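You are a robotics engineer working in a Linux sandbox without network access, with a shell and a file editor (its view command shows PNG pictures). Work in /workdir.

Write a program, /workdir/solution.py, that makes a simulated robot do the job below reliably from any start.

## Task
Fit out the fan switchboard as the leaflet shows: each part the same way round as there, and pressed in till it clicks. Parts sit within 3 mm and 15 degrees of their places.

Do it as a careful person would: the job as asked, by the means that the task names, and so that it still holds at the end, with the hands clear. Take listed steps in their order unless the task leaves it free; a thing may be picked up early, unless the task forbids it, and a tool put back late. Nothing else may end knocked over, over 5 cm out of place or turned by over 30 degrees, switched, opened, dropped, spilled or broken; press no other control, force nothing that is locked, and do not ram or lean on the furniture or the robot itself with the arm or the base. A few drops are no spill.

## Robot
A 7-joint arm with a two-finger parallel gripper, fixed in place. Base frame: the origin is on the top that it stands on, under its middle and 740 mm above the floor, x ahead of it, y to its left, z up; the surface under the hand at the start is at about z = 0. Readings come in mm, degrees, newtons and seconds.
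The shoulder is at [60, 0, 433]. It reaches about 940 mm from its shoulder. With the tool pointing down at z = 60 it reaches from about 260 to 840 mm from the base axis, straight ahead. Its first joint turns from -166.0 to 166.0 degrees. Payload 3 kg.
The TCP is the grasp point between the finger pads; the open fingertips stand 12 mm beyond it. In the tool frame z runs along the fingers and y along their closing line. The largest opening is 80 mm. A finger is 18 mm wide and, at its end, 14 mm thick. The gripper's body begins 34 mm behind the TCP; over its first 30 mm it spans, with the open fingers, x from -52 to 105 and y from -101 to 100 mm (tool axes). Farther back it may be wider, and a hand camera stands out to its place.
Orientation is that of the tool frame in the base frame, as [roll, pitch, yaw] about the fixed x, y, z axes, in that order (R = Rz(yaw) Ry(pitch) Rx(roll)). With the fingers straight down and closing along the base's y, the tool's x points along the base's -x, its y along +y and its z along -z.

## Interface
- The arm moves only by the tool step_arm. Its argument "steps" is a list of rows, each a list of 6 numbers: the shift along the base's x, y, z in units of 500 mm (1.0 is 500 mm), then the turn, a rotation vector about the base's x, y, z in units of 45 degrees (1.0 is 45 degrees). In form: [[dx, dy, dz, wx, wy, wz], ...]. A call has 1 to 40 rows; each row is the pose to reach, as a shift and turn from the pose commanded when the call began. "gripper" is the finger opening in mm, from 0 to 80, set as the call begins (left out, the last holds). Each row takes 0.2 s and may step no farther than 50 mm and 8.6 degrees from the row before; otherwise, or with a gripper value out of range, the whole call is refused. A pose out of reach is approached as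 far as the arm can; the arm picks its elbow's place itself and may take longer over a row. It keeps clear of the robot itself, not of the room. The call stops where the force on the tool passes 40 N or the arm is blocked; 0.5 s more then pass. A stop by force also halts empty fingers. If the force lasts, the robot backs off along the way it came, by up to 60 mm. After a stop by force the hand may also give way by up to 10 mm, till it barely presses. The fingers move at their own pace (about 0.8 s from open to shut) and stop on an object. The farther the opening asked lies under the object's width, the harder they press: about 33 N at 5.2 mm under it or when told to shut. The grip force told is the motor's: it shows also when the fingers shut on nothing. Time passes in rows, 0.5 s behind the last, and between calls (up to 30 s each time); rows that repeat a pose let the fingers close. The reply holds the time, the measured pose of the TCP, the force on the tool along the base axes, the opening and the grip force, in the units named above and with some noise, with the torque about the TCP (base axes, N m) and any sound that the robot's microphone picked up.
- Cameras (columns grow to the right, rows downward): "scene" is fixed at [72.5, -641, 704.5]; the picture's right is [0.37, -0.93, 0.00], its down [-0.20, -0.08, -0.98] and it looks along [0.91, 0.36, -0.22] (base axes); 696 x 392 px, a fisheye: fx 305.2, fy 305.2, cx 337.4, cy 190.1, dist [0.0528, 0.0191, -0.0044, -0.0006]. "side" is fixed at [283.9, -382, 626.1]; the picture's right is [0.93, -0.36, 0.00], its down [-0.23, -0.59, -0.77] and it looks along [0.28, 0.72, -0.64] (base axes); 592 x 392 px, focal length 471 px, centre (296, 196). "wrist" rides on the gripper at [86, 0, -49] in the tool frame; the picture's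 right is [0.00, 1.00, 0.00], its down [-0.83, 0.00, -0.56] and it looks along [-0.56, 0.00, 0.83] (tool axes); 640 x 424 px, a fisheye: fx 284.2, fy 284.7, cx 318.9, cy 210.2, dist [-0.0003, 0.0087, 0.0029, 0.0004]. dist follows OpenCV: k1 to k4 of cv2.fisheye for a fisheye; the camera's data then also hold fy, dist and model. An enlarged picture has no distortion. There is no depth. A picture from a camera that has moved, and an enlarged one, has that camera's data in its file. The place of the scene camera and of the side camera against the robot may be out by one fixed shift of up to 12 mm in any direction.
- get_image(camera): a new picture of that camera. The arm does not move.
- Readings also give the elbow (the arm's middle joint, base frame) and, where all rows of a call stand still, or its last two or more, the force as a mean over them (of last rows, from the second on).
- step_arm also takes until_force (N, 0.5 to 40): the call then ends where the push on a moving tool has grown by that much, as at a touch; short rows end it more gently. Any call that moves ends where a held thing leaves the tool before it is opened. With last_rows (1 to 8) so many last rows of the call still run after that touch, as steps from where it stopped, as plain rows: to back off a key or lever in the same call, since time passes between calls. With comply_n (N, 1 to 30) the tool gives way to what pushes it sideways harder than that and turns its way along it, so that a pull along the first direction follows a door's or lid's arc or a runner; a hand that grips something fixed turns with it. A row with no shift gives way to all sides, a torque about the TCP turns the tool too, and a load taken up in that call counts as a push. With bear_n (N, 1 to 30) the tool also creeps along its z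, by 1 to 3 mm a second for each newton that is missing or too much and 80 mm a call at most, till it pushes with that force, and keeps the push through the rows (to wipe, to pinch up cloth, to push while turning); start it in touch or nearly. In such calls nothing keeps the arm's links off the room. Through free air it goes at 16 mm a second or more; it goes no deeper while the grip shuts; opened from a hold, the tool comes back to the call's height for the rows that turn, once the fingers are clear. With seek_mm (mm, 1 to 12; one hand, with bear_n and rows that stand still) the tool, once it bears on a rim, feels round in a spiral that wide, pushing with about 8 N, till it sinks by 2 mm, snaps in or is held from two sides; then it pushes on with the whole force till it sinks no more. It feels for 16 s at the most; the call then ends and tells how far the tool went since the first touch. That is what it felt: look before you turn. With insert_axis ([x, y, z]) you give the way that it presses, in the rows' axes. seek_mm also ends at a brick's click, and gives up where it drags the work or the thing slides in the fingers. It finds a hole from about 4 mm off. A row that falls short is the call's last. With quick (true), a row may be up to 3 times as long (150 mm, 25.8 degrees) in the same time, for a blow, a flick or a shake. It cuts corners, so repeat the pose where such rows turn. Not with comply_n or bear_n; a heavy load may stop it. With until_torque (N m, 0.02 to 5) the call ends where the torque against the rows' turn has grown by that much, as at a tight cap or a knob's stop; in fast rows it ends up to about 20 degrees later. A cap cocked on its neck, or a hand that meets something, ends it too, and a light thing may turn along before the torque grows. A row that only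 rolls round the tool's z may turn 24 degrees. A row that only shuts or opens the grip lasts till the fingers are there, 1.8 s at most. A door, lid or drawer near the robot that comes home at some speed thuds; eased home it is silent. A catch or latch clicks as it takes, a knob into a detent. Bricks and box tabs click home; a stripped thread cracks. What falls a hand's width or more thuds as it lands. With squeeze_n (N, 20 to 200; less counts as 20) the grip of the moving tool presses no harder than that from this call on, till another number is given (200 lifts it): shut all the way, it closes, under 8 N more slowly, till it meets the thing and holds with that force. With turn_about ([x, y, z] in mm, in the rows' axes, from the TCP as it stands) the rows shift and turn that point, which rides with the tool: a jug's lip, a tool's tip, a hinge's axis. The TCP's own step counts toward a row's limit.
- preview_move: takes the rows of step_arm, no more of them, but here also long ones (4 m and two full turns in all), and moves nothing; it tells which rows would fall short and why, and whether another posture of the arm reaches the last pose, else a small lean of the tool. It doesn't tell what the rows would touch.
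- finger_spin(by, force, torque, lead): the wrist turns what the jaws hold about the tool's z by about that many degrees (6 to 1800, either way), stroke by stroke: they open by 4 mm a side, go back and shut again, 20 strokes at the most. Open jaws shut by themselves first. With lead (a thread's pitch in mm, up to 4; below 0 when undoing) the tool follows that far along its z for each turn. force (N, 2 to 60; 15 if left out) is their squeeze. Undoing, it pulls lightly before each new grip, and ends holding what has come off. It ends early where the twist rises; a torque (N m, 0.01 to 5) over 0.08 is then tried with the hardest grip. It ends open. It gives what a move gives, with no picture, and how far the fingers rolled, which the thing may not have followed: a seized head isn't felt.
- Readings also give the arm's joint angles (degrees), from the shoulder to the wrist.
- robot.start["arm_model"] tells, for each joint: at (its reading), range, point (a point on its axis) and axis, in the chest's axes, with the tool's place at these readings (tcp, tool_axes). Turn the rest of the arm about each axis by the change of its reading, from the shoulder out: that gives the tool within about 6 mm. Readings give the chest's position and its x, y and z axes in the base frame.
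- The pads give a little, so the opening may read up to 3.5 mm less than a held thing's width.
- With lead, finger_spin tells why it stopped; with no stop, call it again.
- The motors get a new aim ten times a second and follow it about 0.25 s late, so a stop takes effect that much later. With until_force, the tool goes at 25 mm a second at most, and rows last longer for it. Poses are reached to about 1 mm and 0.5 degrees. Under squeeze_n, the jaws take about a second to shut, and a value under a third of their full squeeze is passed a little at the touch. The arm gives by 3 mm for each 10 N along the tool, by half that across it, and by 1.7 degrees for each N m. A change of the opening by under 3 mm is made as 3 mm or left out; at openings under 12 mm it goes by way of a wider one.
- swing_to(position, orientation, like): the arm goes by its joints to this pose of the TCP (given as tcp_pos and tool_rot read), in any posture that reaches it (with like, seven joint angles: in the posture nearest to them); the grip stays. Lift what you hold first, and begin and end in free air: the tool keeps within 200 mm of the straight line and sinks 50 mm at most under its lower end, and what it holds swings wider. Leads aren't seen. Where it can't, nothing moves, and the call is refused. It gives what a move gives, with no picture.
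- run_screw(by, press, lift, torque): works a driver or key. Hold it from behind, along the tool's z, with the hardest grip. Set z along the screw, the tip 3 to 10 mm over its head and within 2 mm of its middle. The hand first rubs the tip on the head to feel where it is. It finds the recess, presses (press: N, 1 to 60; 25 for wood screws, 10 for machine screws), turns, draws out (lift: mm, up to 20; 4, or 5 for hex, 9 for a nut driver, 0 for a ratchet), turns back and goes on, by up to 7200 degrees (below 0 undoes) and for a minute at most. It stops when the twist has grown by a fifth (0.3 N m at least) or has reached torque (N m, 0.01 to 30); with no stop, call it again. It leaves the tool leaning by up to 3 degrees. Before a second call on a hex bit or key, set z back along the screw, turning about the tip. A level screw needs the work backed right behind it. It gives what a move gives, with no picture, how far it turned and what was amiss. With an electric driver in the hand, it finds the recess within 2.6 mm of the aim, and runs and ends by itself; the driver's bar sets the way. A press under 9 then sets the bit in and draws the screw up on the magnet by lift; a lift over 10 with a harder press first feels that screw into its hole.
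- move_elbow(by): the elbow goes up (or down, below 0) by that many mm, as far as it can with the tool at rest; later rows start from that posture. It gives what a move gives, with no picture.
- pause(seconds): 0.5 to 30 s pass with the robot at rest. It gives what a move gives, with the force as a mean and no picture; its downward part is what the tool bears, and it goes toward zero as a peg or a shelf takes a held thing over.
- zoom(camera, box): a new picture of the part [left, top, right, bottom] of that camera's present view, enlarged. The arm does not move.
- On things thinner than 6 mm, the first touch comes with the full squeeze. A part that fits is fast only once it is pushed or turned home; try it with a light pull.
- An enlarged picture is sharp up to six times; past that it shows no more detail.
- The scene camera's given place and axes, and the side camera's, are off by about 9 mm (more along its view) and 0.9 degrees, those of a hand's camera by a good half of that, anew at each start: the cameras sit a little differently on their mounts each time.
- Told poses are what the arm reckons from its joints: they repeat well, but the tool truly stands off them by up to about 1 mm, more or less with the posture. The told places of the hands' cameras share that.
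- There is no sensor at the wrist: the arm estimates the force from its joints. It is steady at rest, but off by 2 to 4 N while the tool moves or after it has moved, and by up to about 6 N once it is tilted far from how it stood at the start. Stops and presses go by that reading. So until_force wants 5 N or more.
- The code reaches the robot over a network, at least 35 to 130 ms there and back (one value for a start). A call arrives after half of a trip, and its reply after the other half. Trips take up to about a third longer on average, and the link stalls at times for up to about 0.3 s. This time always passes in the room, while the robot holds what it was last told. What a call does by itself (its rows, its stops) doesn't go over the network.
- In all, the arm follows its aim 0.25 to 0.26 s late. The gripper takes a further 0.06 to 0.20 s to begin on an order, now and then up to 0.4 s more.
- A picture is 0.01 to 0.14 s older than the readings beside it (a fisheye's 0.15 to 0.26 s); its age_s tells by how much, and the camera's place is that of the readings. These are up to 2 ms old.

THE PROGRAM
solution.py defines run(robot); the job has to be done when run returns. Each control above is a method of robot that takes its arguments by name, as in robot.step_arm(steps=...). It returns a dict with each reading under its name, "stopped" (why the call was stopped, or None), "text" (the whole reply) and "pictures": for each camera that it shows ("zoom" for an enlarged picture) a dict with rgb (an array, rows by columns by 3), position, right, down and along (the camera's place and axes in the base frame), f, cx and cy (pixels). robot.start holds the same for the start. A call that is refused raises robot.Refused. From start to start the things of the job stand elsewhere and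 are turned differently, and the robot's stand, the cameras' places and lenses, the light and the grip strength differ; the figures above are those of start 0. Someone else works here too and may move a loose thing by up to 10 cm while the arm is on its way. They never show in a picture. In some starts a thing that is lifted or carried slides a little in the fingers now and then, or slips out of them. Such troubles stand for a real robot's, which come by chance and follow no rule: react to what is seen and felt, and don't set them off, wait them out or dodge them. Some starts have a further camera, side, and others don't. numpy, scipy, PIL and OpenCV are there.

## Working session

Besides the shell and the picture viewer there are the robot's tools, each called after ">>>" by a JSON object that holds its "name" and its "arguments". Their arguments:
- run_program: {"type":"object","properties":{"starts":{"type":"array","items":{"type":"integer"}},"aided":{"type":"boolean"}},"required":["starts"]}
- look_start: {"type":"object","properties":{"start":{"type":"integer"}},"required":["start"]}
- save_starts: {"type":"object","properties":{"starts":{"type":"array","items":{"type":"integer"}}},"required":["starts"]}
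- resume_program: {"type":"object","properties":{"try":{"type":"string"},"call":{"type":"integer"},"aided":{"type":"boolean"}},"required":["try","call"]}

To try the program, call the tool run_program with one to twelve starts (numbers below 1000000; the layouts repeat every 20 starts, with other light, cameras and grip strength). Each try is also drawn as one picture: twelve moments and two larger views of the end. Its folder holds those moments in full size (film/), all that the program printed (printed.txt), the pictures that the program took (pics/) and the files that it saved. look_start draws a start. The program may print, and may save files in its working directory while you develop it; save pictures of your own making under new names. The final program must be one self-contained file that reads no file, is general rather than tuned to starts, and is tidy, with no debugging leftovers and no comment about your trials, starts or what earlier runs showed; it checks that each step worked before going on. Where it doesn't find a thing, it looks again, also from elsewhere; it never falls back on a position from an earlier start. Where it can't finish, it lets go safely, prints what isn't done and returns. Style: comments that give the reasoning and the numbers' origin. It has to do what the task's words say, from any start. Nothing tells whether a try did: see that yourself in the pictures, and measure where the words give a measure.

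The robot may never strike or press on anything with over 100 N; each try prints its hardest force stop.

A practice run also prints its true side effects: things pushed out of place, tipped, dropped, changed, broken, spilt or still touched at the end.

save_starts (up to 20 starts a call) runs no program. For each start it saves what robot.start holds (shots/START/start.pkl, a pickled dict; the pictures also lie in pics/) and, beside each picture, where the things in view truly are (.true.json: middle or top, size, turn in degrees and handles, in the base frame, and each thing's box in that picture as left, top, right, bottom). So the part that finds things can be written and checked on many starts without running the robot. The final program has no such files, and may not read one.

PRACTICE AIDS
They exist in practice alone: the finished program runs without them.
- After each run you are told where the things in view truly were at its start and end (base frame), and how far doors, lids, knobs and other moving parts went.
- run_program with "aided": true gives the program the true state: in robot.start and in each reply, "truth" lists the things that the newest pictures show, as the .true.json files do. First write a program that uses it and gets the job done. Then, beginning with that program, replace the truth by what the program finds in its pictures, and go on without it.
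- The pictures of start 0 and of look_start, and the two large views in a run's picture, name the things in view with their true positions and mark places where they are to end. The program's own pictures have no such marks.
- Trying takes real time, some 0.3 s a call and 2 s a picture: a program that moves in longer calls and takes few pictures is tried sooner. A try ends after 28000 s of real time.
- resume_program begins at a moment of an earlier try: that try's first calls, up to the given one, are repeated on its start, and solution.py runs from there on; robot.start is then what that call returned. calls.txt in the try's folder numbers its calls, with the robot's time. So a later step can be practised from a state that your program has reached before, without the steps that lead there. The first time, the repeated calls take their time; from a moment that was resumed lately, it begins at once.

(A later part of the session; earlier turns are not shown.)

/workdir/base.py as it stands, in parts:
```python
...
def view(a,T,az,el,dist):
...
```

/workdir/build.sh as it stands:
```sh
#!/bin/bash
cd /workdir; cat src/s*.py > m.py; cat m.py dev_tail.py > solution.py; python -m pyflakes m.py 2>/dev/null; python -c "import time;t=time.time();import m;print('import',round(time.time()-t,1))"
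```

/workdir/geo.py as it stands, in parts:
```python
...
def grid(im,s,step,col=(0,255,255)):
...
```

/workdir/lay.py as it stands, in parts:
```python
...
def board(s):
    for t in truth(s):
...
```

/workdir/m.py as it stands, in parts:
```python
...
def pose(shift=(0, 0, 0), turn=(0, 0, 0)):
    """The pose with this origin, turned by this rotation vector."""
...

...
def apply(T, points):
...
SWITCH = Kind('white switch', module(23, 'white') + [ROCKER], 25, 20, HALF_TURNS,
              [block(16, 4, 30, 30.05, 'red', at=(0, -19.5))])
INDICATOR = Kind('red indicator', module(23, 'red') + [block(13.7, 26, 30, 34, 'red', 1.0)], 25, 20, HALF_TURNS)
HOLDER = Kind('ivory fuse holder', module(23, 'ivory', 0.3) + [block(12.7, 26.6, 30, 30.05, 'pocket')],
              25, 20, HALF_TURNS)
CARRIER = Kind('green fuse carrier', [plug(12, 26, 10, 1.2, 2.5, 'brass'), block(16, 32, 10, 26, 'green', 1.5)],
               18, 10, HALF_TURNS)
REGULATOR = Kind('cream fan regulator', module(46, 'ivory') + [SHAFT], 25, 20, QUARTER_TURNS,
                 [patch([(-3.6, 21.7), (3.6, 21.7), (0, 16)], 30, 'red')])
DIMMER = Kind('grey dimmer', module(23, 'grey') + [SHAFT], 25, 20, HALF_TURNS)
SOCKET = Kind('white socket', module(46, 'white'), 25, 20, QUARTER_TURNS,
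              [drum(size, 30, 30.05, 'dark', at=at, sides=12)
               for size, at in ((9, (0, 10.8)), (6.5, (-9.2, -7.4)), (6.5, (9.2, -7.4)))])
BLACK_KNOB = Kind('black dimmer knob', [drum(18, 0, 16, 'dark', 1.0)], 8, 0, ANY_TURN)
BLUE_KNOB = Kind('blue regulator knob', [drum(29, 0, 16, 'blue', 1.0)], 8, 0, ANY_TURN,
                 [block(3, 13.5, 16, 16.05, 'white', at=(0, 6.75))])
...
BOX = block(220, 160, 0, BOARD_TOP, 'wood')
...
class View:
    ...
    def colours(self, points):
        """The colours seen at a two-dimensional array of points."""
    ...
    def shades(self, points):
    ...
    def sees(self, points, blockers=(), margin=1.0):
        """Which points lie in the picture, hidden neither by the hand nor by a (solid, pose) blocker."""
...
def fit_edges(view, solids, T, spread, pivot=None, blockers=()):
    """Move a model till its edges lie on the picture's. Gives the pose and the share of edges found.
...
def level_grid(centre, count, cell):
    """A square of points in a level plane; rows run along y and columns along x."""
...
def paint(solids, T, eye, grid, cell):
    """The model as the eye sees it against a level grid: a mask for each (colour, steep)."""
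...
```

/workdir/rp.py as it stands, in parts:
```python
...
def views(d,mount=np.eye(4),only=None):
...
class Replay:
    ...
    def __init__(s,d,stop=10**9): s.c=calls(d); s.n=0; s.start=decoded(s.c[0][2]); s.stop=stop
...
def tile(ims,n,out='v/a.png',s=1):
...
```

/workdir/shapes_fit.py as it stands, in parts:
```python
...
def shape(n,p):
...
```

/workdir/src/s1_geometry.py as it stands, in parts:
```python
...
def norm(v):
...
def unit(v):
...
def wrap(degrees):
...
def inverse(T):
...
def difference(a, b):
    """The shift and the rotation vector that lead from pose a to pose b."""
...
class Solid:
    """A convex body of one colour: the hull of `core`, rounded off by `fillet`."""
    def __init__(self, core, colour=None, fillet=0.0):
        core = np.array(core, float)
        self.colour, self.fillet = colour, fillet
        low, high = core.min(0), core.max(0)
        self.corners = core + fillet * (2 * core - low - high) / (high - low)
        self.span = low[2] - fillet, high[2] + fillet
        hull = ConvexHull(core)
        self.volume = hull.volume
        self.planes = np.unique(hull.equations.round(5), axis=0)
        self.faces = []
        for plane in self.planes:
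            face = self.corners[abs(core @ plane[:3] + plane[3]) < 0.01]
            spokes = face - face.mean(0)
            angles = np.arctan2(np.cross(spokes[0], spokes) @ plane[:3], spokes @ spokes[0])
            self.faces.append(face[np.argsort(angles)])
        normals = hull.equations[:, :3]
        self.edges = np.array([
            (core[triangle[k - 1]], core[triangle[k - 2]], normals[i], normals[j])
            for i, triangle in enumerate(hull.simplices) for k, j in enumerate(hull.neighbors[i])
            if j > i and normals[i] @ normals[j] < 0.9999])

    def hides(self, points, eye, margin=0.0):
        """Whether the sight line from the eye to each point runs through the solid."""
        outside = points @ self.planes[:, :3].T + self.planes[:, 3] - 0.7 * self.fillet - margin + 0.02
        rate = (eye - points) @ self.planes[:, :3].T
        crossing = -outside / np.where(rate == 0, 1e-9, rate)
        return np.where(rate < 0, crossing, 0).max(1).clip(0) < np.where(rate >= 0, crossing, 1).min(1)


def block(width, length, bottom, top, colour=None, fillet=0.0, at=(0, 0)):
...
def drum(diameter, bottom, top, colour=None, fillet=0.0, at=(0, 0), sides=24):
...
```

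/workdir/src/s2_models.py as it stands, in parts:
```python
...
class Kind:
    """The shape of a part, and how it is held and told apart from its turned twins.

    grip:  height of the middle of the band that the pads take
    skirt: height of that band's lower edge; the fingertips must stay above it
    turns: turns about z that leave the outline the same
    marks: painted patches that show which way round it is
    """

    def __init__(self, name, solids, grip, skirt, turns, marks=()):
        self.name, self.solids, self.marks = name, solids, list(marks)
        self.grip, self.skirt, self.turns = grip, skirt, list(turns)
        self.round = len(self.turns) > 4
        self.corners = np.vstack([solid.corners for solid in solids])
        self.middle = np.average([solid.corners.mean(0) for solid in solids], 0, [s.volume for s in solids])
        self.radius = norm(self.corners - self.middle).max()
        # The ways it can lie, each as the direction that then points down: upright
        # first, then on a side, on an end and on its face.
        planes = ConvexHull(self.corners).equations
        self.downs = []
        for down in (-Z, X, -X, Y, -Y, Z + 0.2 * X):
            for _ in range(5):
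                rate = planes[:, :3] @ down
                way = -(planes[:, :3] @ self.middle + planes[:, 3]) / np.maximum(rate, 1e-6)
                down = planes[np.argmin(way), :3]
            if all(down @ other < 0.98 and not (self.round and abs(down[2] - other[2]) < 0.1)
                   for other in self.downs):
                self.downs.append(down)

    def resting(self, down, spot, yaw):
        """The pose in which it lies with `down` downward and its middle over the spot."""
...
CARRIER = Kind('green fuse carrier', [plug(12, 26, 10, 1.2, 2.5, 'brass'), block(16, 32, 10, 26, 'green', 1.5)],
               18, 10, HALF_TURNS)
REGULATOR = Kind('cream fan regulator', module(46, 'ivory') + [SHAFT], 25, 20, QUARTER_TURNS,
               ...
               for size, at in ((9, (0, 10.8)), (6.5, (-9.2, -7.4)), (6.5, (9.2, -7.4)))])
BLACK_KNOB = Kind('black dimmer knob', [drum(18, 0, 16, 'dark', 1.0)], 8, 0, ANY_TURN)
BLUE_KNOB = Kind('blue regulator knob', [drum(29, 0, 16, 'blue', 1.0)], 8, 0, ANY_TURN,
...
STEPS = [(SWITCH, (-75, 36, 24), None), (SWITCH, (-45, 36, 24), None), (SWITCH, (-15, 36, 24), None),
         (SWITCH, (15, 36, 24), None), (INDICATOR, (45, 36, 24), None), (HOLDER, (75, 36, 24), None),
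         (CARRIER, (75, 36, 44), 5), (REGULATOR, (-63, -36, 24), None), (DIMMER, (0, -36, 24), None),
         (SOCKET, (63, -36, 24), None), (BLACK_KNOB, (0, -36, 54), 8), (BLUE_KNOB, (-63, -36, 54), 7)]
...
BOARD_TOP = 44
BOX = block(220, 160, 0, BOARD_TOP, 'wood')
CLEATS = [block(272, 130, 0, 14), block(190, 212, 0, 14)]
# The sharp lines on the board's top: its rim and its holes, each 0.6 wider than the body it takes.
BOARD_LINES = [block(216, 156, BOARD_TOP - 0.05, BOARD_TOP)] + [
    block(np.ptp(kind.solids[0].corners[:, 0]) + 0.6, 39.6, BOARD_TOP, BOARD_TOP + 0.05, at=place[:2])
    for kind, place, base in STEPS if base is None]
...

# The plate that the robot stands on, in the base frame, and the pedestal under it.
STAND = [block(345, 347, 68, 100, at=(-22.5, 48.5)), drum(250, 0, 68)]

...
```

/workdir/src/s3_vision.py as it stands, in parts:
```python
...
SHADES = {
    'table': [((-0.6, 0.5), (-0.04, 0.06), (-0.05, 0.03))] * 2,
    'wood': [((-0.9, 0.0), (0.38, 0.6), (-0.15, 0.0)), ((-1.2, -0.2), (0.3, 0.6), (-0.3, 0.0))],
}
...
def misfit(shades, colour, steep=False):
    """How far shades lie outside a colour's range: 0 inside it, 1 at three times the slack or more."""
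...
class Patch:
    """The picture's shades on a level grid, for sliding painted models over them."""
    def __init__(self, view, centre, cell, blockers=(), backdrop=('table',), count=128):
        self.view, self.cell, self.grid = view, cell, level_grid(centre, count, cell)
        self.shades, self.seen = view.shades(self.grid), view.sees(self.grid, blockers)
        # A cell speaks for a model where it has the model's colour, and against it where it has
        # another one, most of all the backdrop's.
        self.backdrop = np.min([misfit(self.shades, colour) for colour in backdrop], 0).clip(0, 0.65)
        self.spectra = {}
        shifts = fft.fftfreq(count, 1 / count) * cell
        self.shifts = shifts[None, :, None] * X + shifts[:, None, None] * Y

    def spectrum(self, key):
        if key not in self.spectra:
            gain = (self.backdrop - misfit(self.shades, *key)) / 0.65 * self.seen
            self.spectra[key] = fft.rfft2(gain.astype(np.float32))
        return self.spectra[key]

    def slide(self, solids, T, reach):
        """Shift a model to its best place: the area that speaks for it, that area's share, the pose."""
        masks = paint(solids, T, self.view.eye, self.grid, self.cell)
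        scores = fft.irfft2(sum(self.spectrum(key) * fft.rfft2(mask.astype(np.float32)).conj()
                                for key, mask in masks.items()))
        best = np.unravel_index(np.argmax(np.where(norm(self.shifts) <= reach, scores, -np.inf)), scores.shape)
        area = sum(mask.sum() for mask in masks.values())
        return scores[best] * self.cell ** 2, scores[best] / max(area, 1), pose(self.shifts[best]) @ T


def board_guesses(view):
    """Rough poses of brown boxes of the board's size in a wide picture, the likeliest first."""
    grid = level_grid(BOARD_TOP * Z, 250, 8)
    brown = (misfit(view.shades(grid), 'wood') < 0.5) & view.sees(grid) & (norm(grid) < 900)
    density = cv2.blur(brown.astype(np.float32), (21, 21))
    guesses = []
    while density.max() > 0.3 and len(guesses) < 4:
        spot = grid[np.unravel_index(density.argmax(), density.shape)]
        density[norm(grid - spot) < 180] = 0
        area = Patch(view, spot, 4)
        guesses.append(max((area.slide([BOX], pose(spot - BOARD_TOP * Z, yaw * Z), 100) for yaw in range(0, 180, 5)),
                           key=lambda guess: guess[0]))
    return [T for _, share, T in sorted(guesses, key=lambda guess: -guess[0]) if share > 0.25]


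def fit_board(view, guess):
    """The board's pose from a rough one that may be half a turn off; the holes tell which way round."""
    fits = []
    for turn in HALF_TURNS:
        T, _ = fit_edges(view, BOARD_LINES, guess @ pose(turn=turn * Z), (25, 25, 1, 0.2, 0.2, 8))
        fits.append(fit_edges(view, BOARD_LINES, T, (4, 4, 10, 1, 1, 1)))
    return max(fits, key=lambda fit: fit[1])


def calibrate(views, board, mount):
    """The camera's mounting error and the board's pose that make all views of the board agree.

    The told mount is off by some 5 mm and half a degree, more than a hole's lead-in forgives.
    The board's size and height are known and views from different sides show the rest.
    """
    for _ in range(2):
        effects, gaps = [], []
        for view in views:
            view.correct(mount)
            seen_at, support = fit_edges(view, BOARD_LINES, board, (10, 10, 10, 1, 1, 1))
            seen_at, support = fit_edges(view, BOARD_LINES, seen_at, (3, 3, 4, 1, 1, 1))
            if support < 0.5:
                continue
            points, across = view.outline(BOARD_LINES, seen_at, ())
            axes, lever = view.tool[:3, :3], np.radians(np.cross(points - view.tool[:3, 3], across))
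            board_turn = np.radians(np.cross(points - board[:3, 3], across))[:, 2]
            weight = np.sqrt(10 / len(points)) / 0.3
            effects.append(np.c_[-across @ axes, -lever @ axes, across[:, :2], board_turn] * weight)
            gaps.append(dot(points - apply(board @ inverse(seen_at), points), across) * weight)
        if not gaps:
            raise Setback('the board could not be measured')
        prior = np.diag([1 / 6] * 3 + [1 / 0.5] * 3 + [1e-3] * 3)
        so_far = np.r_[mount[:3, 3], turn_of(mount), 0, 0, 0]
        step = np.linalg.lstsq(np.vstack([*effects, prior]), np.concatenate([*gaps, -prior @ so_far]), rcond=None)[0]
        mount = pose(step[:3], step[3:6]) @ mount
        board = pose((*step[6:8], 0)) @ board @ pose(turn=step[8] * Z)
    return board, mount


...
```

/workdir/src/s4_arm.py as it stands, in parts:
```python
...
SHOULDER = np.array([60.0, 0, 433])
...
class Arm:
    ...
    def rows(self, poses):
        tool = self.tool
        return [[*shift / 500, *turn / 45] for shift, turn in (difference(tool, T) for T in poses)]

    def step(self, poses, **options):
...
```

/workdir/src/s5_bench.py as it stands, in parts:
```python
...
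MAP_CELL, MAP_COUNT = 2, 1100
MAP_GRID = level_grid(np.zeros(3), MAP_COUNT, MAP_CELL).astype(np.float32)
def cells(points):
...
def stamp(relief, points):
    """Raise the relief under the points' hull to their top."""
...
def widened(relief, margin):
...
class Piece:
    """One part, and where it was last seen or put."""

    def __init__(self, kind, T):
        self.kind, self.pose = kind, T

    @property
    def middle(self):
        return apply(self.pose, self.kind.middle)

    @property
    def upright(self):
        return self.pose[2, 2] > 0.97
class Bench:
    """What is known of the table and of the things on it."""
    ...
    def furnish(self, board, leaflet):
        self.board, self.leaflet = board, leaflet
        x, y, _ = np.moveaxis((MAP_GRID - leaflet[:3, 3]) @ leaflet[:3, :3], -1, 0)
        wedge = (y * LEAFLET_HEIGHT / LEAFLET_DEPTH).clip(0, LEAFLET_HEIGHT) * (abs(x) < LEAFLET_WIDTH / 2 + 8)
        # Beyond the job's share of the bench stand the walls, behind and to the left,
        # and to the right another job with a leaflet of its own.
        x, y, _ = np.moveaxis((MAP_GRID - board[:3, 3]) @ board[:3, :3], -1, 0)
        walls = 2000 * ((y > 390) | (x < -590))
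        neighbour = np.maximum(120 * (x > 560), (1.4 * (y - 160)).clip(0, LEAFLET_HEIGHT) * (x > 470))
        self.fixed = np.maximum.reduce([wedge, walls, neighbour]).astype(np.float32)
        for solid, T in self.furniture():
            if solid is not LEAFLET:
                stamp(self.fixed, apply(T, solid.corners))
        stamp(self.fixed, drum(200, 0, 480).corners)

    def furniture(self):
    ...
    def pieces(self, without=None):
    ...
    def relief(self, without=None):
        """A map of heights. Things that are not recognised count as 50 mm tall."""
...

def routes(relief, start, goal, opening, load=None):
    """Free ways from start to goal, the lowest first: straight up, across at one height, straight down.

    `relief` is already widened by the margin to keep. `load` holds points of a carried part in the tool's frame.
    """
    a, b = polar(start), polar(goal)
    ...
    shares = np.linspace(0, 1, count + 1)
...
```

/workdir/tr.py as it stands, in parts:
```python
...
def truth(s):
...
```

View /workdir/v/a.png

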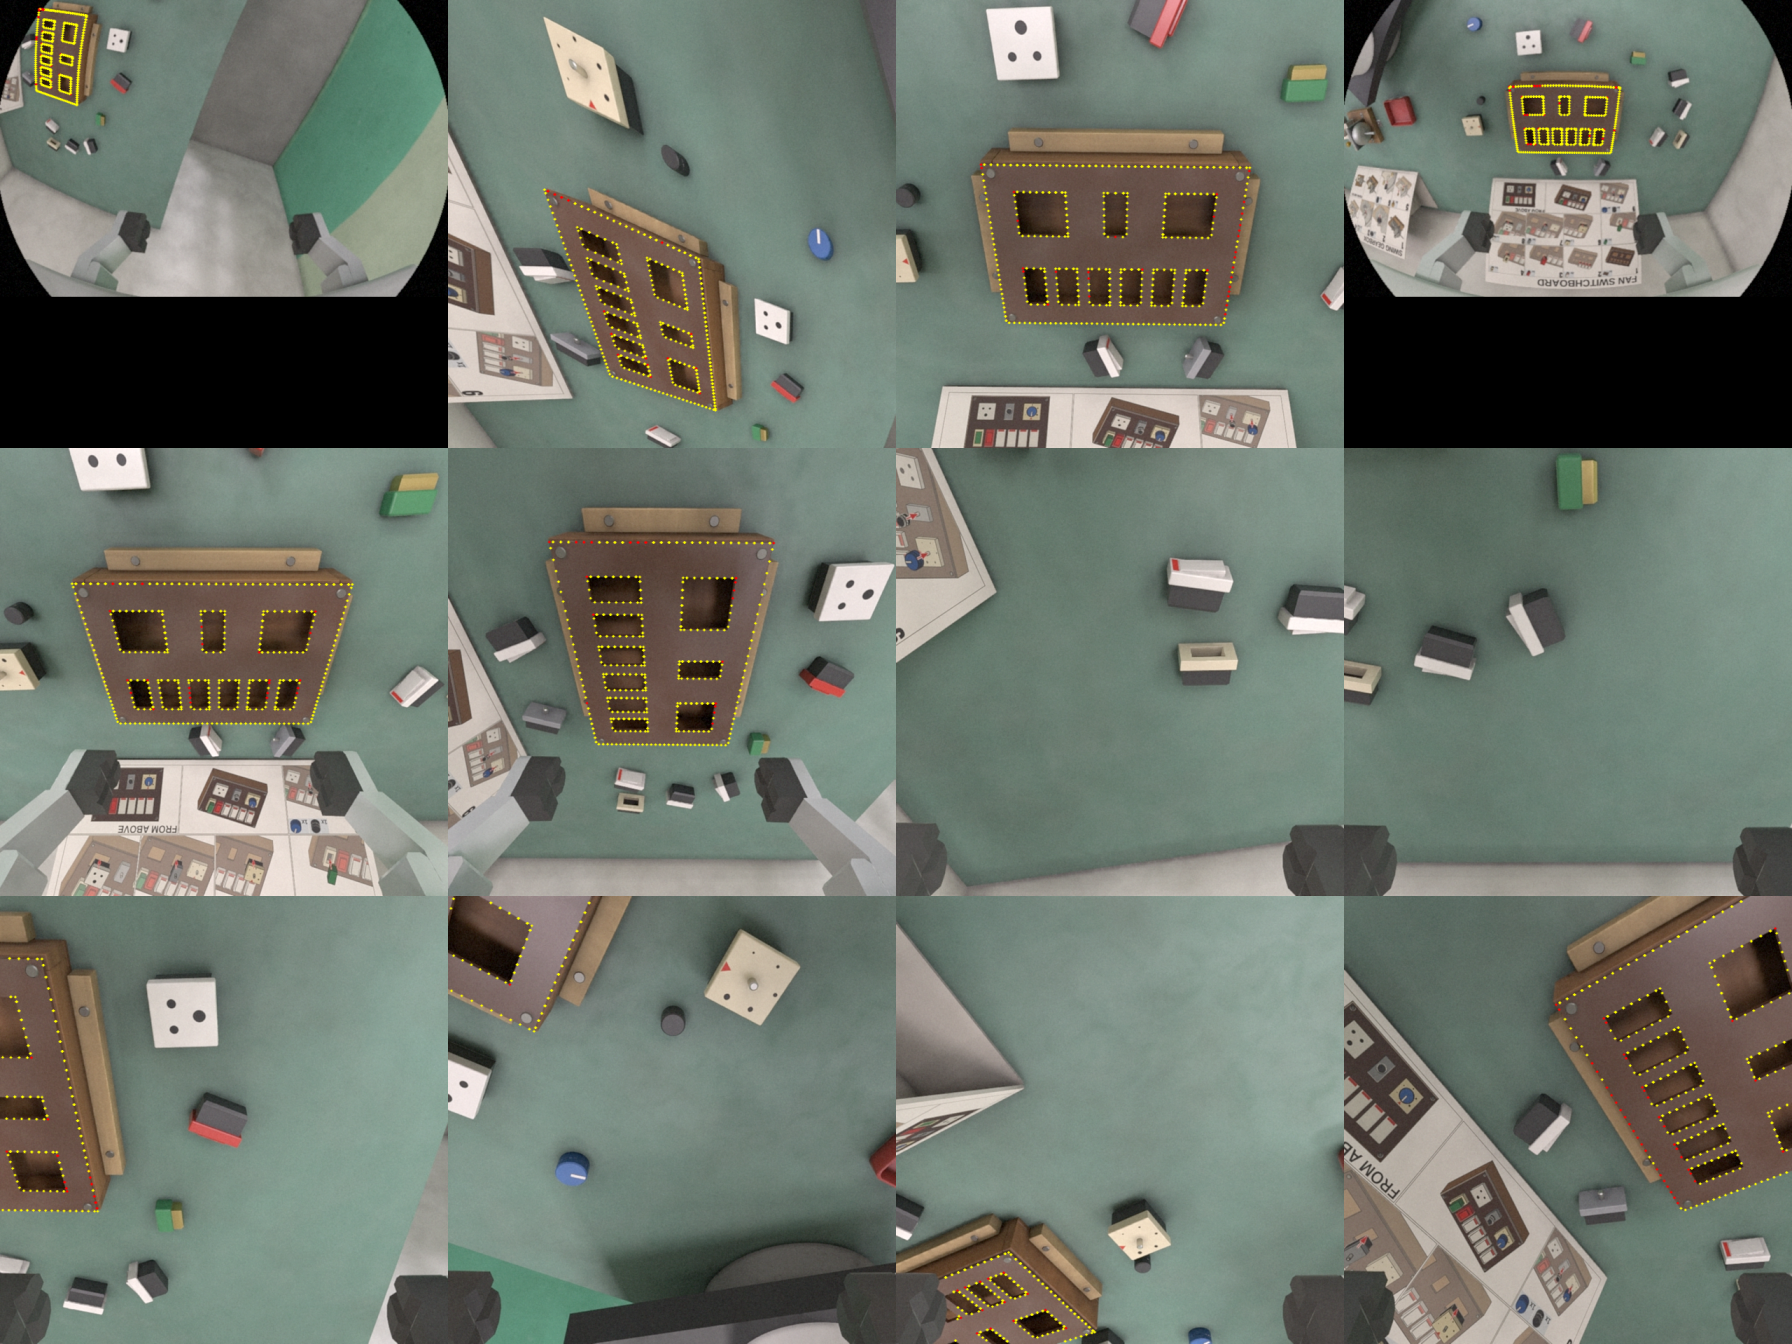

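```bash
cd /workdir && cat >> rp.py <<'EOF'
NAMES={'white switch module':SWITCH,'red indicator module':INDICATOR,'ivory fuse holder':HOLDER,'green fuse carrier':CARRIER,'cream fan regulator':REGULATOR,'grey dimmer module':DIMMER,'white socket module':SOCKET,'black dimmer knob':BLACK_KNOB,'blue regulator knob':BLUE_KNOB}
def true_poses(s):
    """(kind,[candidate poses]) of the start layout"""
    import tr
    out=[]
    for t in tr.truth(s%20):
        if t['name'] in NAMES:
            k=NAMES[t['name']]; h=k.corners[:,2].max(); c=[]
            for f in ((0,180) if t['tilt'] else (0,)):
                for g in ((0,180) if t['tilt'] and k is SWITCH else (0,)):
                    c.append(pose(t['centre'],(t['yaw']+f)*Z)@pose(turn=t['tilt']*Y)@pose((0,0,-h/2),g*Z))
            out.append((k,c))
    return out
EOF
cat > t_sh.py <<'EOF'
from rp import *; import geo,collections,pickle
D=collections.defaultdict(list)
def add(v,s,only=None):
    for k,c in true_poses(s):
        if only and k is not only: continue
        mid=apply(c[0],k.middle)
        if not v.sees(mid+np.array([[25,25,0],[-25,25,0],[25,-25,0],[-25,-25,0]]),[(BOX,B)]).all(): continue
        T,sup=max((fit_edges(v,k.solids,T,(4,4,1,.3,.3,0 if k.round else 4)) for T in c),key=lambda f:f[1])
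        if sup<.6: print('low',s,k.name,round(sup,2)); continue
        g=level_grid(mid,200,.5); sh=v.shades(g); M=paint(k.solids+k.marks,T,v.eye,g,.5); al=np.zeros(g.shape[:2],np.uint8)
        for key,mk in M.items():
            al|=mk; e=cv2.erode(mk.astype(np.uint8),np.ones((5,5)))>0
            if e.sum()>30: D[key].append(np.percentile(sh[e],(20,50,80),axis=0))
        ring=(cv2.dilate(al,np.ones((17,17)))>0)&~(cv2.dilate(al,np.ones((5,5)))>0)
        D['table',False].append(np.percentile(sh[ring],(10,50,90),axis=0))
import lay
for s,M in ((0,pose((4.4,2,.7),(.18,.29,-.41))),(3,pose((-2.94,3.22,5.75),(.37,-.27,-.48))),(4,pose((5.73,-.88,-16.4),(.19,-.05,-.2)))):
    x,y,a=lay.board(s); B=pose((x,y,0),a*Z)
    for n,v in views(f'009_start{s}',M).items():
        if 'model' not in v.picture: add(v,s)
for k in sorted(D):
    a=np.array(D[k]); print(k,len(a),' '.join(f"{'Lab'[j]}[{np.percentile(a[:,0,j],3):.2f} {np.percentile(a[:,1,j],10):.2f} {np.median(a[:,1,j]):.2f} {np.percentile(a[:,1,j],90):.2f} {np.percentile(a[:,2,j],97):.2f}]" for j in range(3)))
v=views('009_start0',pose((4.4,2,.7),(.18,.29,-.41)))
ims=[geo.grid(cv2.flip(v[n].colours(apply(pose((555,152.5,0),-134.94*Z),level_grid(np.array([0,0,z]),640,.5)).reshape(640,640,3))[:,:,::-1].astype(np.uint8),0),2,20) for z in (12,) for n in (8,20,23,32)]
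tile(ims,2,s=1)
EOF
sed -i 's/apply(pose((555,152.5,0),-134.94\*Z),level_grid(np.array(\[0,0,z\]),640,.5))/apply(pose((555,152.5,0),-134.94*Z),level_grid(np.array([0,0,z]),640,.5).reshape(-1,3))/' t_sh.py; python t_sh.py
```

```text
('blue', np.False_) 7 L[-0.01 0.01 0.08 0.22 0.27] a[-0.23 -0.20 -0.12 -0.06 0.00] b[0.39 0.47 0.55 0.57 0.59]
('blue', np.True_) 7 L[-1.05 -0.89 -0.84 -0.51 -0.33] a[-0.31 -0.27 -0.24 -0.20 -0.14] b[0.31 0.41 0.45 0.49 0.56]
('brass', np.False_) 7 L[-0.08 -0.03 0.10 0.35 0.47] a[0.20 0.23 0.32 0.36 0.37] b[-0.44 -0.42 -0.35 -0.26 -0.21]
('brass', np.True_) 6 L[-0.85 -0.72 -0.65 -0.58 -0.48] a[0.04 0.05 0.08 0.09 0.11] b[-0.53 -0.50 -0.46 -0.42 -0.30]
('dark', np.False_) 81 L[-0.85 -0.69 -0.52 -0.32 -0.08] a[0.14 0.20 0.22 0.24 0.27] b[-0.00 0.06 0.10 0.12 0.15]
('dark', np.True_) 71 L[-1.59 -1.47 -1.17 -0.99 -0.73] a[0.02 0.07 0.10 0.13 0.19] b[-0.08 -0.03 0.03 0.05 0.09]
('green', np.False_) 7 L[-0.21 -0.18 -0.05 0.13 0.17] a[-0.39 -0.38 -0.36 -0.24 -0.16] b[-0.32 -0.30 -0.28 -0.19 -0.16]
('green', np.True_) 6 L[-1.17 -0.88 -0.73 -0.66 -0.45] a[-0.51 -0.48 -0.38 -0.25 -0.14] b[-0.35 -0.32 -0.27 -0.24 -0.15]
('grey', np.False_) 7 L[0.09 0.18 0.37 0.46 0.48] a[0.19 0.21 0.21 0.22 0.23] b[0.11 0.11 0.12 0.14 0.15]
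('grey', np.True_) 6 L[-0.62 -0.36 -0.07 0.07 0.13] a[0.10 0.14 0.17 0.19 0.20] b[0.05 0.07 0.11 0.12 0.14]
('ivory', np.False_) 17 L[0.34 0.40 0.65 0.76 0.78] a[0.24 0.26 0.27 0.28 0.29] b[-0.10 -0.08 -0.06 -0.03 -0.01]
('ivory', np.True_) 15 L[-0.56 -0.22 -0.02 0.30 0.47] a[0.15 0.20 0.23 0.25 0.27] b[-0.17 -0.15 -0.11 -0.07 -0.06]
('metal', np.False_) 13 L[-0.21 -0.02 0.36 0.63 0.86] a[0.17 0.20 0.22 0.24 0.26] b[-0.04 -0.02 0.08 0.09 0.15]
('metal', np.True_) 8 L[-0.24 -0.11 0.14 0.33 0.41] a[0.11 0.15 0.27 0.29 0.29] b[-0.14 -0.13 -0.12 0.03 0.04]
('pocket', np.True_) 6 L[-1.15 -0.70 -0.25 -0.11 0.07] a[0.25 0.27 0.28 0.29 0.30] b[-0.13 -0.09 -0.07 -0.05 -0.02]
('red', np.False_) 9 L[-0.35 -0.18 -0.02 0.11 0.27] a[1.04 1.15 1.30 1.36 1.44] b[-0.07 -0.04 -0.01 0.06 0.10]
('red', np.True_) 18 L[-1.09 -0.80 -0.36 -0.14 0.03] a[0.53 0.70 1.04 1.41 1.55] b[-0.13 -0.08 -0.04 -0.00 0.04]
('table', False) 103 L[-1.15 -0.35 -0.15 0.02 0.19] a[-0.04 -0.00 0.01 0.03 0.32] b[-0.07 -0.01 0.00 0.02 0.07]
('white', np.False_) 54 L[0.49 0.55 0.73 0.85 0.89] a[0.13 0.19 0.23 0.24 0.25] b[0.06 0.07 0.08 0.13 0.19]
('white', np.True_) 49 L[-0.70 -0.16 0.14 0.45 0.60] a[0.14 0.18 0.20 0.22 0.24] b[-0.03 -0.01 0.04 0.07 0.09]
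```

View /workdir/v/a.png

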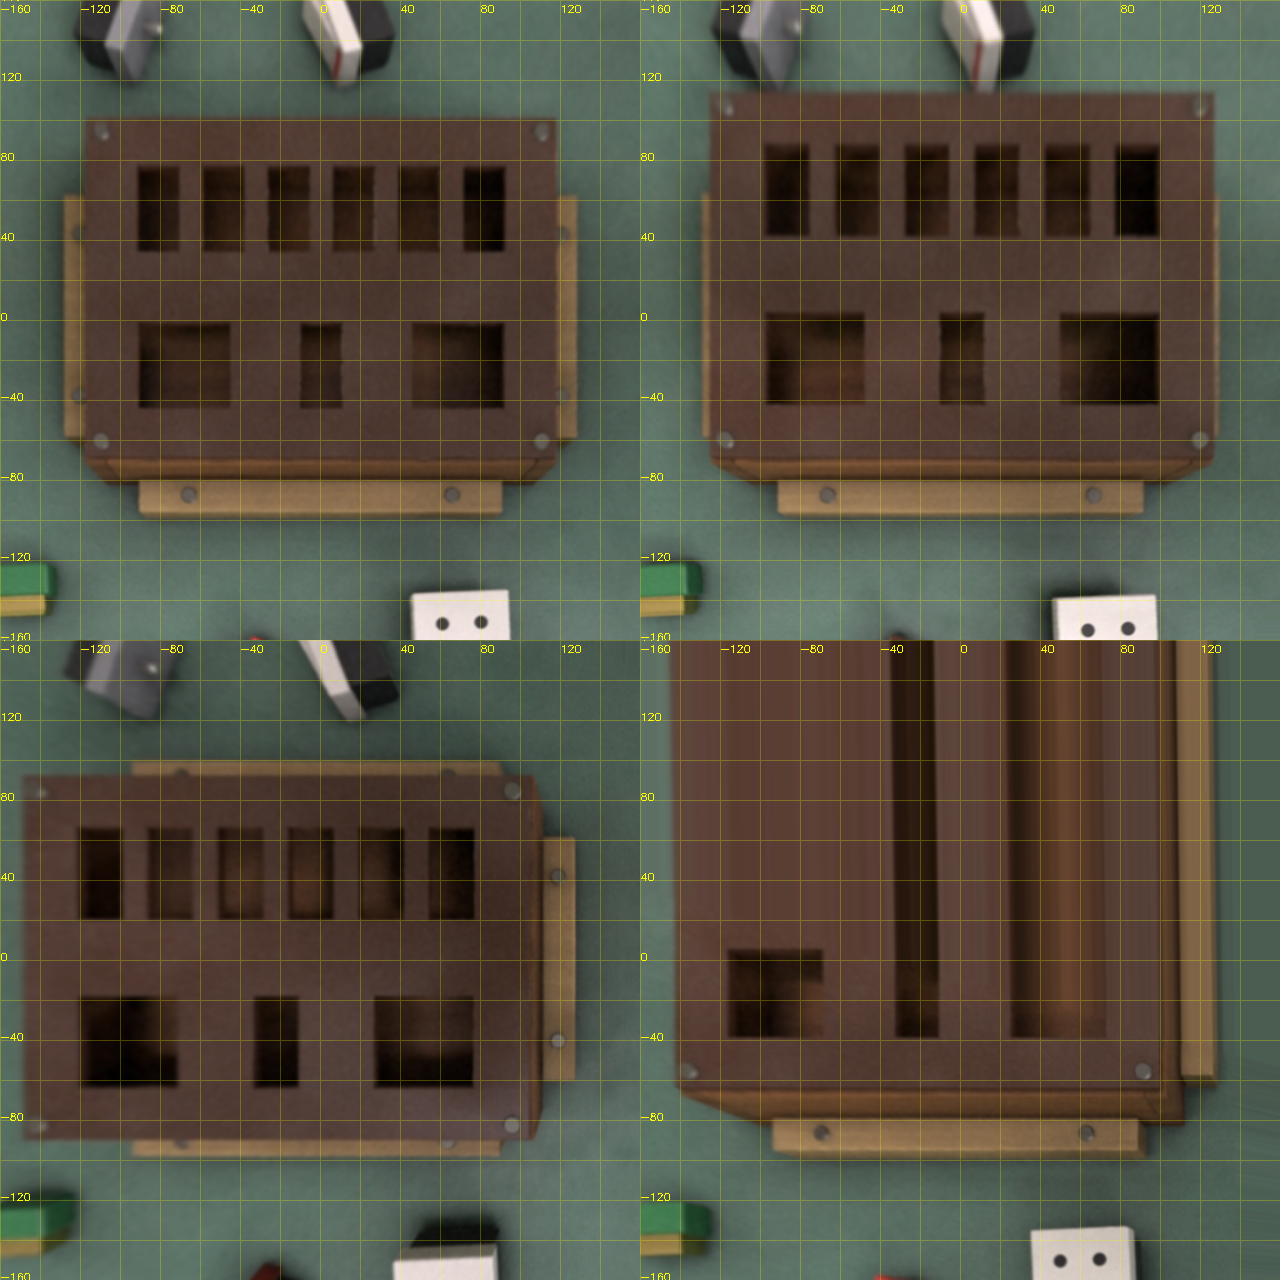

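```bash
cd /workdir && python - <<'EOF'
def sub(f,a,b,n=1):
    s=open(f).read(); assert a in s,(f,a); open(f,'w').write(s.replace(a,b) if n==0 else s.replace(a,b,n))
sub('src/s1_geometry.py',"self.colour, self.fillet = colour, fillet","self.core, self.colour, self.fillet = core, colour, fillet")
sub('src/s1_geometry.py',"""    def hides(self""","""    def shifted(self, by):
        return Solid(self.core + by, self.colour, self.fillet)

    def hides(self""")
sub('src/s2_models.py',"CLEATS = [block(272, 130, 0, 14), block(190, 212, 0, 14)]","CLEATS = [block(256, 122, 0, 11), block(182, 196, 0, 11)]")
sub('src/s2_models.py',"""# The plate that the robot stands on, in the base frame, and the pedestal under it.
STAND = [block(345, 347, 68, 100, at=(-22.5, 48.5)), drum(250, 0, 68)]""","""# In the base frame: the plate that the robot stands on, the pedestal under it and the robot's column.
STAND = [block(345, 347, 68, 100, at=(-22.5, 48.5)), drum(250, 0, 68, sides=12), drum(210, 100, 480, sides=12)]""")
sub('src/s5_bench.py',"        stamp(self.fixed, drum(200, 0, 480).corners)\n","")
sub('src/s2_models.py',"for down in (-Z, X, -X, Y, -Y, Z + 0.2 * X):","for down in (-Z, X, Y, Z + 0.2 * X):")
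sub('src/s2_models.py',"""    grip:  height of the middle of the band that the pads take
    skirt: height of that band's lower edge; the fingertips must stay above it
""","""    skirt: height of the edge that comes to rest on its seat; the fingertips must stay above it
    depth: how far it slides in, or on, till it is home
""")
sub('src/s2_models.py',"solids, grip, skirt, turns","solids, skirt, depth, turns")
sub('src/s2_models.py',"self.grip, self.skirt, self.turns = grip, skirt, list(turns)","self.skirt, self.depth, self.turns = skirt, depth, list(turns)")
sub('src/s2_models.py',"25, 20,","20, 20,",0)
sub('src/s2_models.py',"18, 10, HALF","10, 10, HALF")
sub('src/s2_models.py',"8, 0, ANY","0, 10, ANY",0)
sub('src/s3_vision.py',"""    'table': [((-0.6, 0.5), (-0.04, 0.06), (-0.05, 0.03))] * 2,
""","""    'table': [((-0.7, 0.5), (-0.04, 0.04), (-0.04, 0.03))] * 2,
    'dark': [((-0.85, -0.25), (0.16, 0.27), (0.04, 0.15)), ((-1.7, -0.8), (0.06, 0.19), (-0.04, 0.09))],
    'white': [((0.6, 1.1), (0.17, 0.26), (0.05, 0.12)), ((-0.3, 0.7), (0.15, 0.24), (-0.02, 0.08))],
    'grey': [((0.05, 0.45), (0.18, 0.24), (0.1, 0.16)), ((-0.55, 0.15), (0.12, 0.21), (0.06, 0.14))],
    'ivory': [((0.35, 1.0), (0.24, 0.3), (-0.1, -0.03)), ((-0.4, 0.55), (0.17, 0.27), (-0.17, -0.06))],
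    'pocket': [((-1.1, 0.5), (0.22, 0.31), (-0.13, -0.02))] * 2,
    'metal': [((-0.3, 1.0), (0.11, 0.29), (-0.14, 0.15))] * 2,
    'red': [((-0.35, 0.4), (0.7, 1.5), (-0.07, 0.1)), ((-1.1, 0.1), (0.7, 1.55), (-0.13, 0.04))],
    'green': [((-0.25, 0.35), (-0.42, -0.15), (-0.33, -0.14)), ((-1.2, -0.3), (-0.52, -0.2), (-0.36, -0.2))],
    'brass': [((-0.1, 0.9), (0.2, 0.38), (-0.46, -0.18)), ((-0.9, -0.1), (0.03, 0.25), (-0.55, -0.33))],
    'blue': [((-0.1, 0.4), (-0.25, 0.0), (0.35, 0.62)), ((-1.1, -0.3), (-0.33, -0.12), (0.3, 0.57))],
""")
sub('src/s3_vision.py',"""        self.shades, self.seen = view.shades(self.grid), view.sees(self.grid, blockers)
""","""        self.shades, self.seen = view.shades(self.grid), view.sees(self.grid, blockers)
        # Shadows and pools of light change the brightness from place to place.
        table = self.seen & (misfit(self.shades, 'table') < 0.1)
        if table.mean() > 0.1:
            self.shades = self.shades - np.median(self.shades[table], 0)
""")
sub('src/s3_vision.py',"""        self.shifts = shifts[None, :, None] * X + shifts[:, None, None] * Y
""","""        self.shifts = shifts[None, :, None] * X + shifts[:, None, None] * Y
        self.distances = norm(self.shifts)

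    def shows(self, colour, reach):
        \"\"\"Whether a fingernail's area of this colour lies within reach of the middle.\"\"\"
        alike = np.minimum(misfit(self.shades, colour), misfit(self.shades, colour, True)) < self.backdrop - 0.3
        return (alike & self.seen & (fft.fftshift(self.distances) < reach)).sum() * self.cell ** 2 > 60
""")
sub('src/s3_vision.py',"np.where(norm(self.shifts) <= reach, scores, -np.inf)","np.where(self.distances <= reach, scores, -np.inf)")
sub('src/s3_vision.py',"""def board_guesses(view):""",'''# Weights on log red, green and blue that make a mark of each colour stand out from its ground by about 1.
MARK_WEIGHTS = {'red': (1, -1, 0), 'dark': (-0.3, -0.3, -0.3), 'white': (1, 0, 0)}


def read_marks(view, kind, T):
    """Of the poses that share this outline, the one that the part's marks show; None if they do not tell."""
    if not kind.marks:
        return T
    if unit(view.eye - T[:3, 3]) @ T[:3, 2] < 0.2:
        return None
    spots = np.vstack([(mark.corners + 2 * mark.corners.mean(0)) / 3 for mark in kind.marks])
    twins = np.array([T @ pose(turn=turn * Z) for turn in kind.turns])
    points = apply(twins, spots)
    seen = view.sees(points)
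    if seen.mean(1).min() < 0.5:
        return None
    strength = np.log(view.colours(points) + 8) @ MARK_WEIGHTS[kind.marks[0].colour]
    strength = (strength * seen).sum(1) / seen.sum(1)
    best = strength.argmax()
    rivals = abs(wrap(np.array(kind.turns) - kind.turns[best])) > 30
    return twins[best] if strength[best] - strength[rivals].max() > 0.3 else None


def settle(view, kind, T, blockers):
    """Fit a resting part's edges. It may lean a little more or less than its model, on a cleat for one."""
    spin = 0 if kind.round and abs(T[2, 2]) > 0.9 else 10
    return fit_edges(view, kind.solids, T, (4, 4, 0.7, 1, 1, spin), pose(apply(T, kind.middle)), blockers)


def locate(view, kinds, spot, reach, blockers=()):
    """The part, of one of these kinds, that rests within reach of the spot: its kind and pose, or None.

    Every way of lying is painted at every heading and slid over the colours; the best few are then
    judged by their edges as well.
    """
    area = Patch(view, spot + 12 * Z, 1.25, blockers, ('table',) if spot[2] < 20 else ('table', 'wood'))
    guesses = []
    for kind in kinds:
        if area.shows(kind.solids[:2][-1].colour, reach + kind.radius):
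            for down in kind.downs:
                span = 360 if abs(down[2]) < 0.999 else 1 if kind.round else 180
                slid = (area.slide(kind.solids, kind.resting(down, spot, yaw), reach) for yaw in range(0, span, 15))
                guesses.append((*max(slid, key=lambda guess: guess[0]), kind))
    guesses.sort(key=lambda guess: -guess[0])
    best, best_rating = None, 0
    for score, share, T, kind in guesses[:4]:
        if share > 0.3 and score > 0.7 * guesses[0][0]:
            T, support = settle(view, kind, T, blockers)
            score, share, _ = area.slide(kind.solids, T, 0)
            if share > 0.45 and support > 0.55 and score * support > best_rating:
                best, best_rating = (kind, T), score * support
    return best


def board_guesses(view):''')
sub('src/s3_vision.py',"fits.append(fit_edges(view, BOARD_LINES, T, (4, 4, 10, 1, 1, 1)))","fits.append(fit_edges(view, BOARD_LINES, T, (8, 8, 20, 1, 1, 1)))")
sub('src/s3_vision.py',"(10, 10, 10, 1, 1, 1)","(14, 14, 16, 1, 1, 1)")
sub('src/s4_arm.py','''        tool = self.tool
        return [[*shift / 500, *turn / 45] for shift, turn in (difference(tool, T) for T in poses)]
''','''        tool, rows, last = self.tool, [], np.zeros(3)
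        for T in poses:
            shift, turn = difference(tool, T)
            # Past half a turn the rotation vector must grow on rather than flip.
            last = min(turn, turn - 360 * unit(turn), key=lambda option: norm(option - last))
            rows.append(np.r_[shift / 500, last / 45].round(6).tolist())
        return rows
''')
sub('src/s5_bench.py','''    def __init__(self, kind, T):
        self.kind, self.pose = kind, T
''','''    def __init__(self, kind, T):
        self.kind, self.pose = kind, T
        self.shifts = 0  # how often it was moved only to get a better hold of it
        self.failed = []  # tool poses at which taking it went wrong

    @property
    def corners(self):
        return apply(self.pose, self.kind.corners)
''')
sub('src/s5_bench.py','''

def routes(relief''','''
    def floor(self, spot):
        """The point under this spot on which a part would rest: on the board, or else on the table."""
        x, y, _ = apply(inverse(self.board), spot)
        return np.array([spot[0], spot[1], BOARD_TOP if abs(x) < 110 and abs(y) < 80 else 0.0])

    def scan(self, view, spot):
        """Bring the loose parts, the bare table and the clutter round the spot up to date."""
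        furniture = self.furniture()
        for piece in list(self.loose):
            blockers = furniture + self.blockers(piece.middle, piece)
            if view.sees(piece.corners, blockers).mean() > 0.9 and piece.middle[2] < BOARD_TOP:
                if Patch(view, piece.middle, 1.25, blockers).slide(piece.kind.solids, piece.pose, 3)[1] < 0.4:
                    self.loose.remove(piece)

        grid = level_grid(spot * (1, 1, 0) + 8 * Z, 240, MAP_CELL)
        known = [(solid, piece.pose) for piece in self.pieces() for solid in piece.kind.solids[:2]]
        seen = view.sees(grid, furniture + known, 4)
        table = seen & (misfit(view.shades(grid), 'table') < 0.5)
        odd = ndimage.binary_opening(seen & ~table, np.ones((4, 4)))
        x, y, _ = np.moveaxis(apply(inverse(self.board), grid), -1, 0)
        todo = odd & (x > -560) & (x < 480) & (y > -365) & (y < 360)
        wanted = [kind for step, (kind, _, _) in enumerate(STEPS) if step not in self.fitted]
        while todo.any():
            thickness = ndimage.distance_transform_edt(np.pad(todo, 1))[1:-1, 1:-1] * MAP_CELL
            if thickness.max() < 6:
                break
            seed = grid[np.unravel_index(thickness.argmax(), thickness.shape)] * (1, 1, 0)
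            found = locate(view, dict.fromkeys(wanted), seed, 22, furniture + self.blockers(seed))
            if found:
                self.loose.append(Piece(*found))
                todo &= view.sees(grid, [(solid, found[1]) for solid in found[0].solids[:2]], 5)
            todo &= norm((grid - seed)[..., :2]) > (6 if found else thickness.max() + 12)

        self.bare[cells(grid[table])], self.clutter[cells(grid[table])] = True, False
        self.bare[cells(grid[odd])], self.clutter[cells(grid[odd])] = False, True
        # What the pictures showed of a known part is no clutter, and the table goes on under it.
        for piece in self.loose:
            around = level_grid(piece.middle, 60, MAP_CELL)
            around = around[norm(around - piece.middle) < piece.kind.radius + 22]
            self.bare[cells(around)], self.clutter[cells(around)] = True, False

    def free_spots(self, piece, count=10):
        """Places on the table to put the piece down for a while, with a cost for each: roomy, near, easy to reach."""
        free = ndimage.binary_closing(self.bare[::4, ::4], iterations=2) & (widened(self.relief(piece), 4)[::4, ::4] == 0)
        room, points = ndimage.distance_transform_edt(free) * 4 * MAP_CELL, MAP_GRID[::4, ::4].astype(float)
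        reach = norm((points - SHOULDER)[..., :2])
        cost = (((110 - room).clip(0) / 40) ** 2 + ((abs(reach - 510) - 60).clip(0) / 90) ** 2
                + norm(points - piece.middle) / 400 + norm(points - self.board[:3, 3]) / 600)
        cost[room < piece.kind.radius + 25] = np.inf
        spots = []
        while len(spots) < count and np.isfinite(cost.min()):
            best = np.unravel_index(cost.argmin(), cost.shape)
            spots.append((points[best], cost[best]))
            cost[norm(points - points[best]) < 60] = np.inf
        return spots


def routes(relief''')
EOF
cat > t_scan.py <<'EOF'
from rp import *; import time,sys,lay
def check(bench,s):
    tp=true_poses(s); used=set(); bad=[]
    for k,c in tp:
        mid=apply(c[0],np.array([0,0,k.corners[:,2].max()/2]))
        near=[p for p in bench.loose if norm(apply(p.pose,np.array([0,0,p.kind.corners[:,2].max()/2]))-mid)<15]
        if not near: bad.append(f'MISSING {k.name} {mid.round()}'); continue
        for p in near:
            used.add(p); e=apply(p.pose,np.array([0,0,k.corners[:,2].max()/2]))-mid
            a=min(norm(difference(p.pose,T@pose(turn=t*Z))[1]) for T in c for t in k.turns)
            if p.kind is not k or norm(e)>2.5 or a>4: bad.append(f'{k.name} as {p.kind.name} {e.round(1)} {a:.0f}deg')
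    bad+=[f'EXTRA {p.kind.name} {p.middle.round()}' for p in bench.loose if p not in used]
    return bad
if __name__=='__main__':
  for s,M,Lf in ((0,pose((4.4,2,.7),(.18,.29,-.41)),(0,204,0)),(3,pose((-2.94,3.22,5.75),(.37,-.27,-.48)),(48,189,-4)),(4,pose((5.73,-.88,-16.4),(.19,-.05,-.2)),(-12,191,-2))):
    x,y,a=lay.board(s); B=pose((x,y,0),a*Z); b=Bench(); b.furnish(B,B@pose((*Lf[:2],0),Lf[2]*Z)); t=time.time()
    for n,v in list(views(f'009_start{s}',M).items())[-6:]:
        b.scan(v,v.eye-v.pose[:3,2]*v.eye[2]/v.pose[2,2])
    print(s,len(b.loose),check(b,s),round(time.time()-t,1))
    R=b.relief(); im=np.dstack([(R/100*255).clip(0,255),b.bare*90,b.clutter*255]).astype(np.uint8)[::-1]
    cv2.imwrite(f'v/map{s}.png',im[80:1020,430:1070])
  cv2.imwrite('v/a.png',np.hstack([cv2.imread(f'v/map{s}.png') for s in (0,3,4)]))
EOF
./build.sh; python t_scan.py
```

```text
import 0.5
0 12 ['blue regulator knob as blue regulator knob [ 2.3 -1.4 -0.1] 1deg'] 8.3
3 12 ['black dimmer knob as black dimmer knob [ 1.4  0.3 -0.1] 180deg'] 8.0
4 11 ['MISSING white switch [  27. -199.   11.]'] 7.5
```

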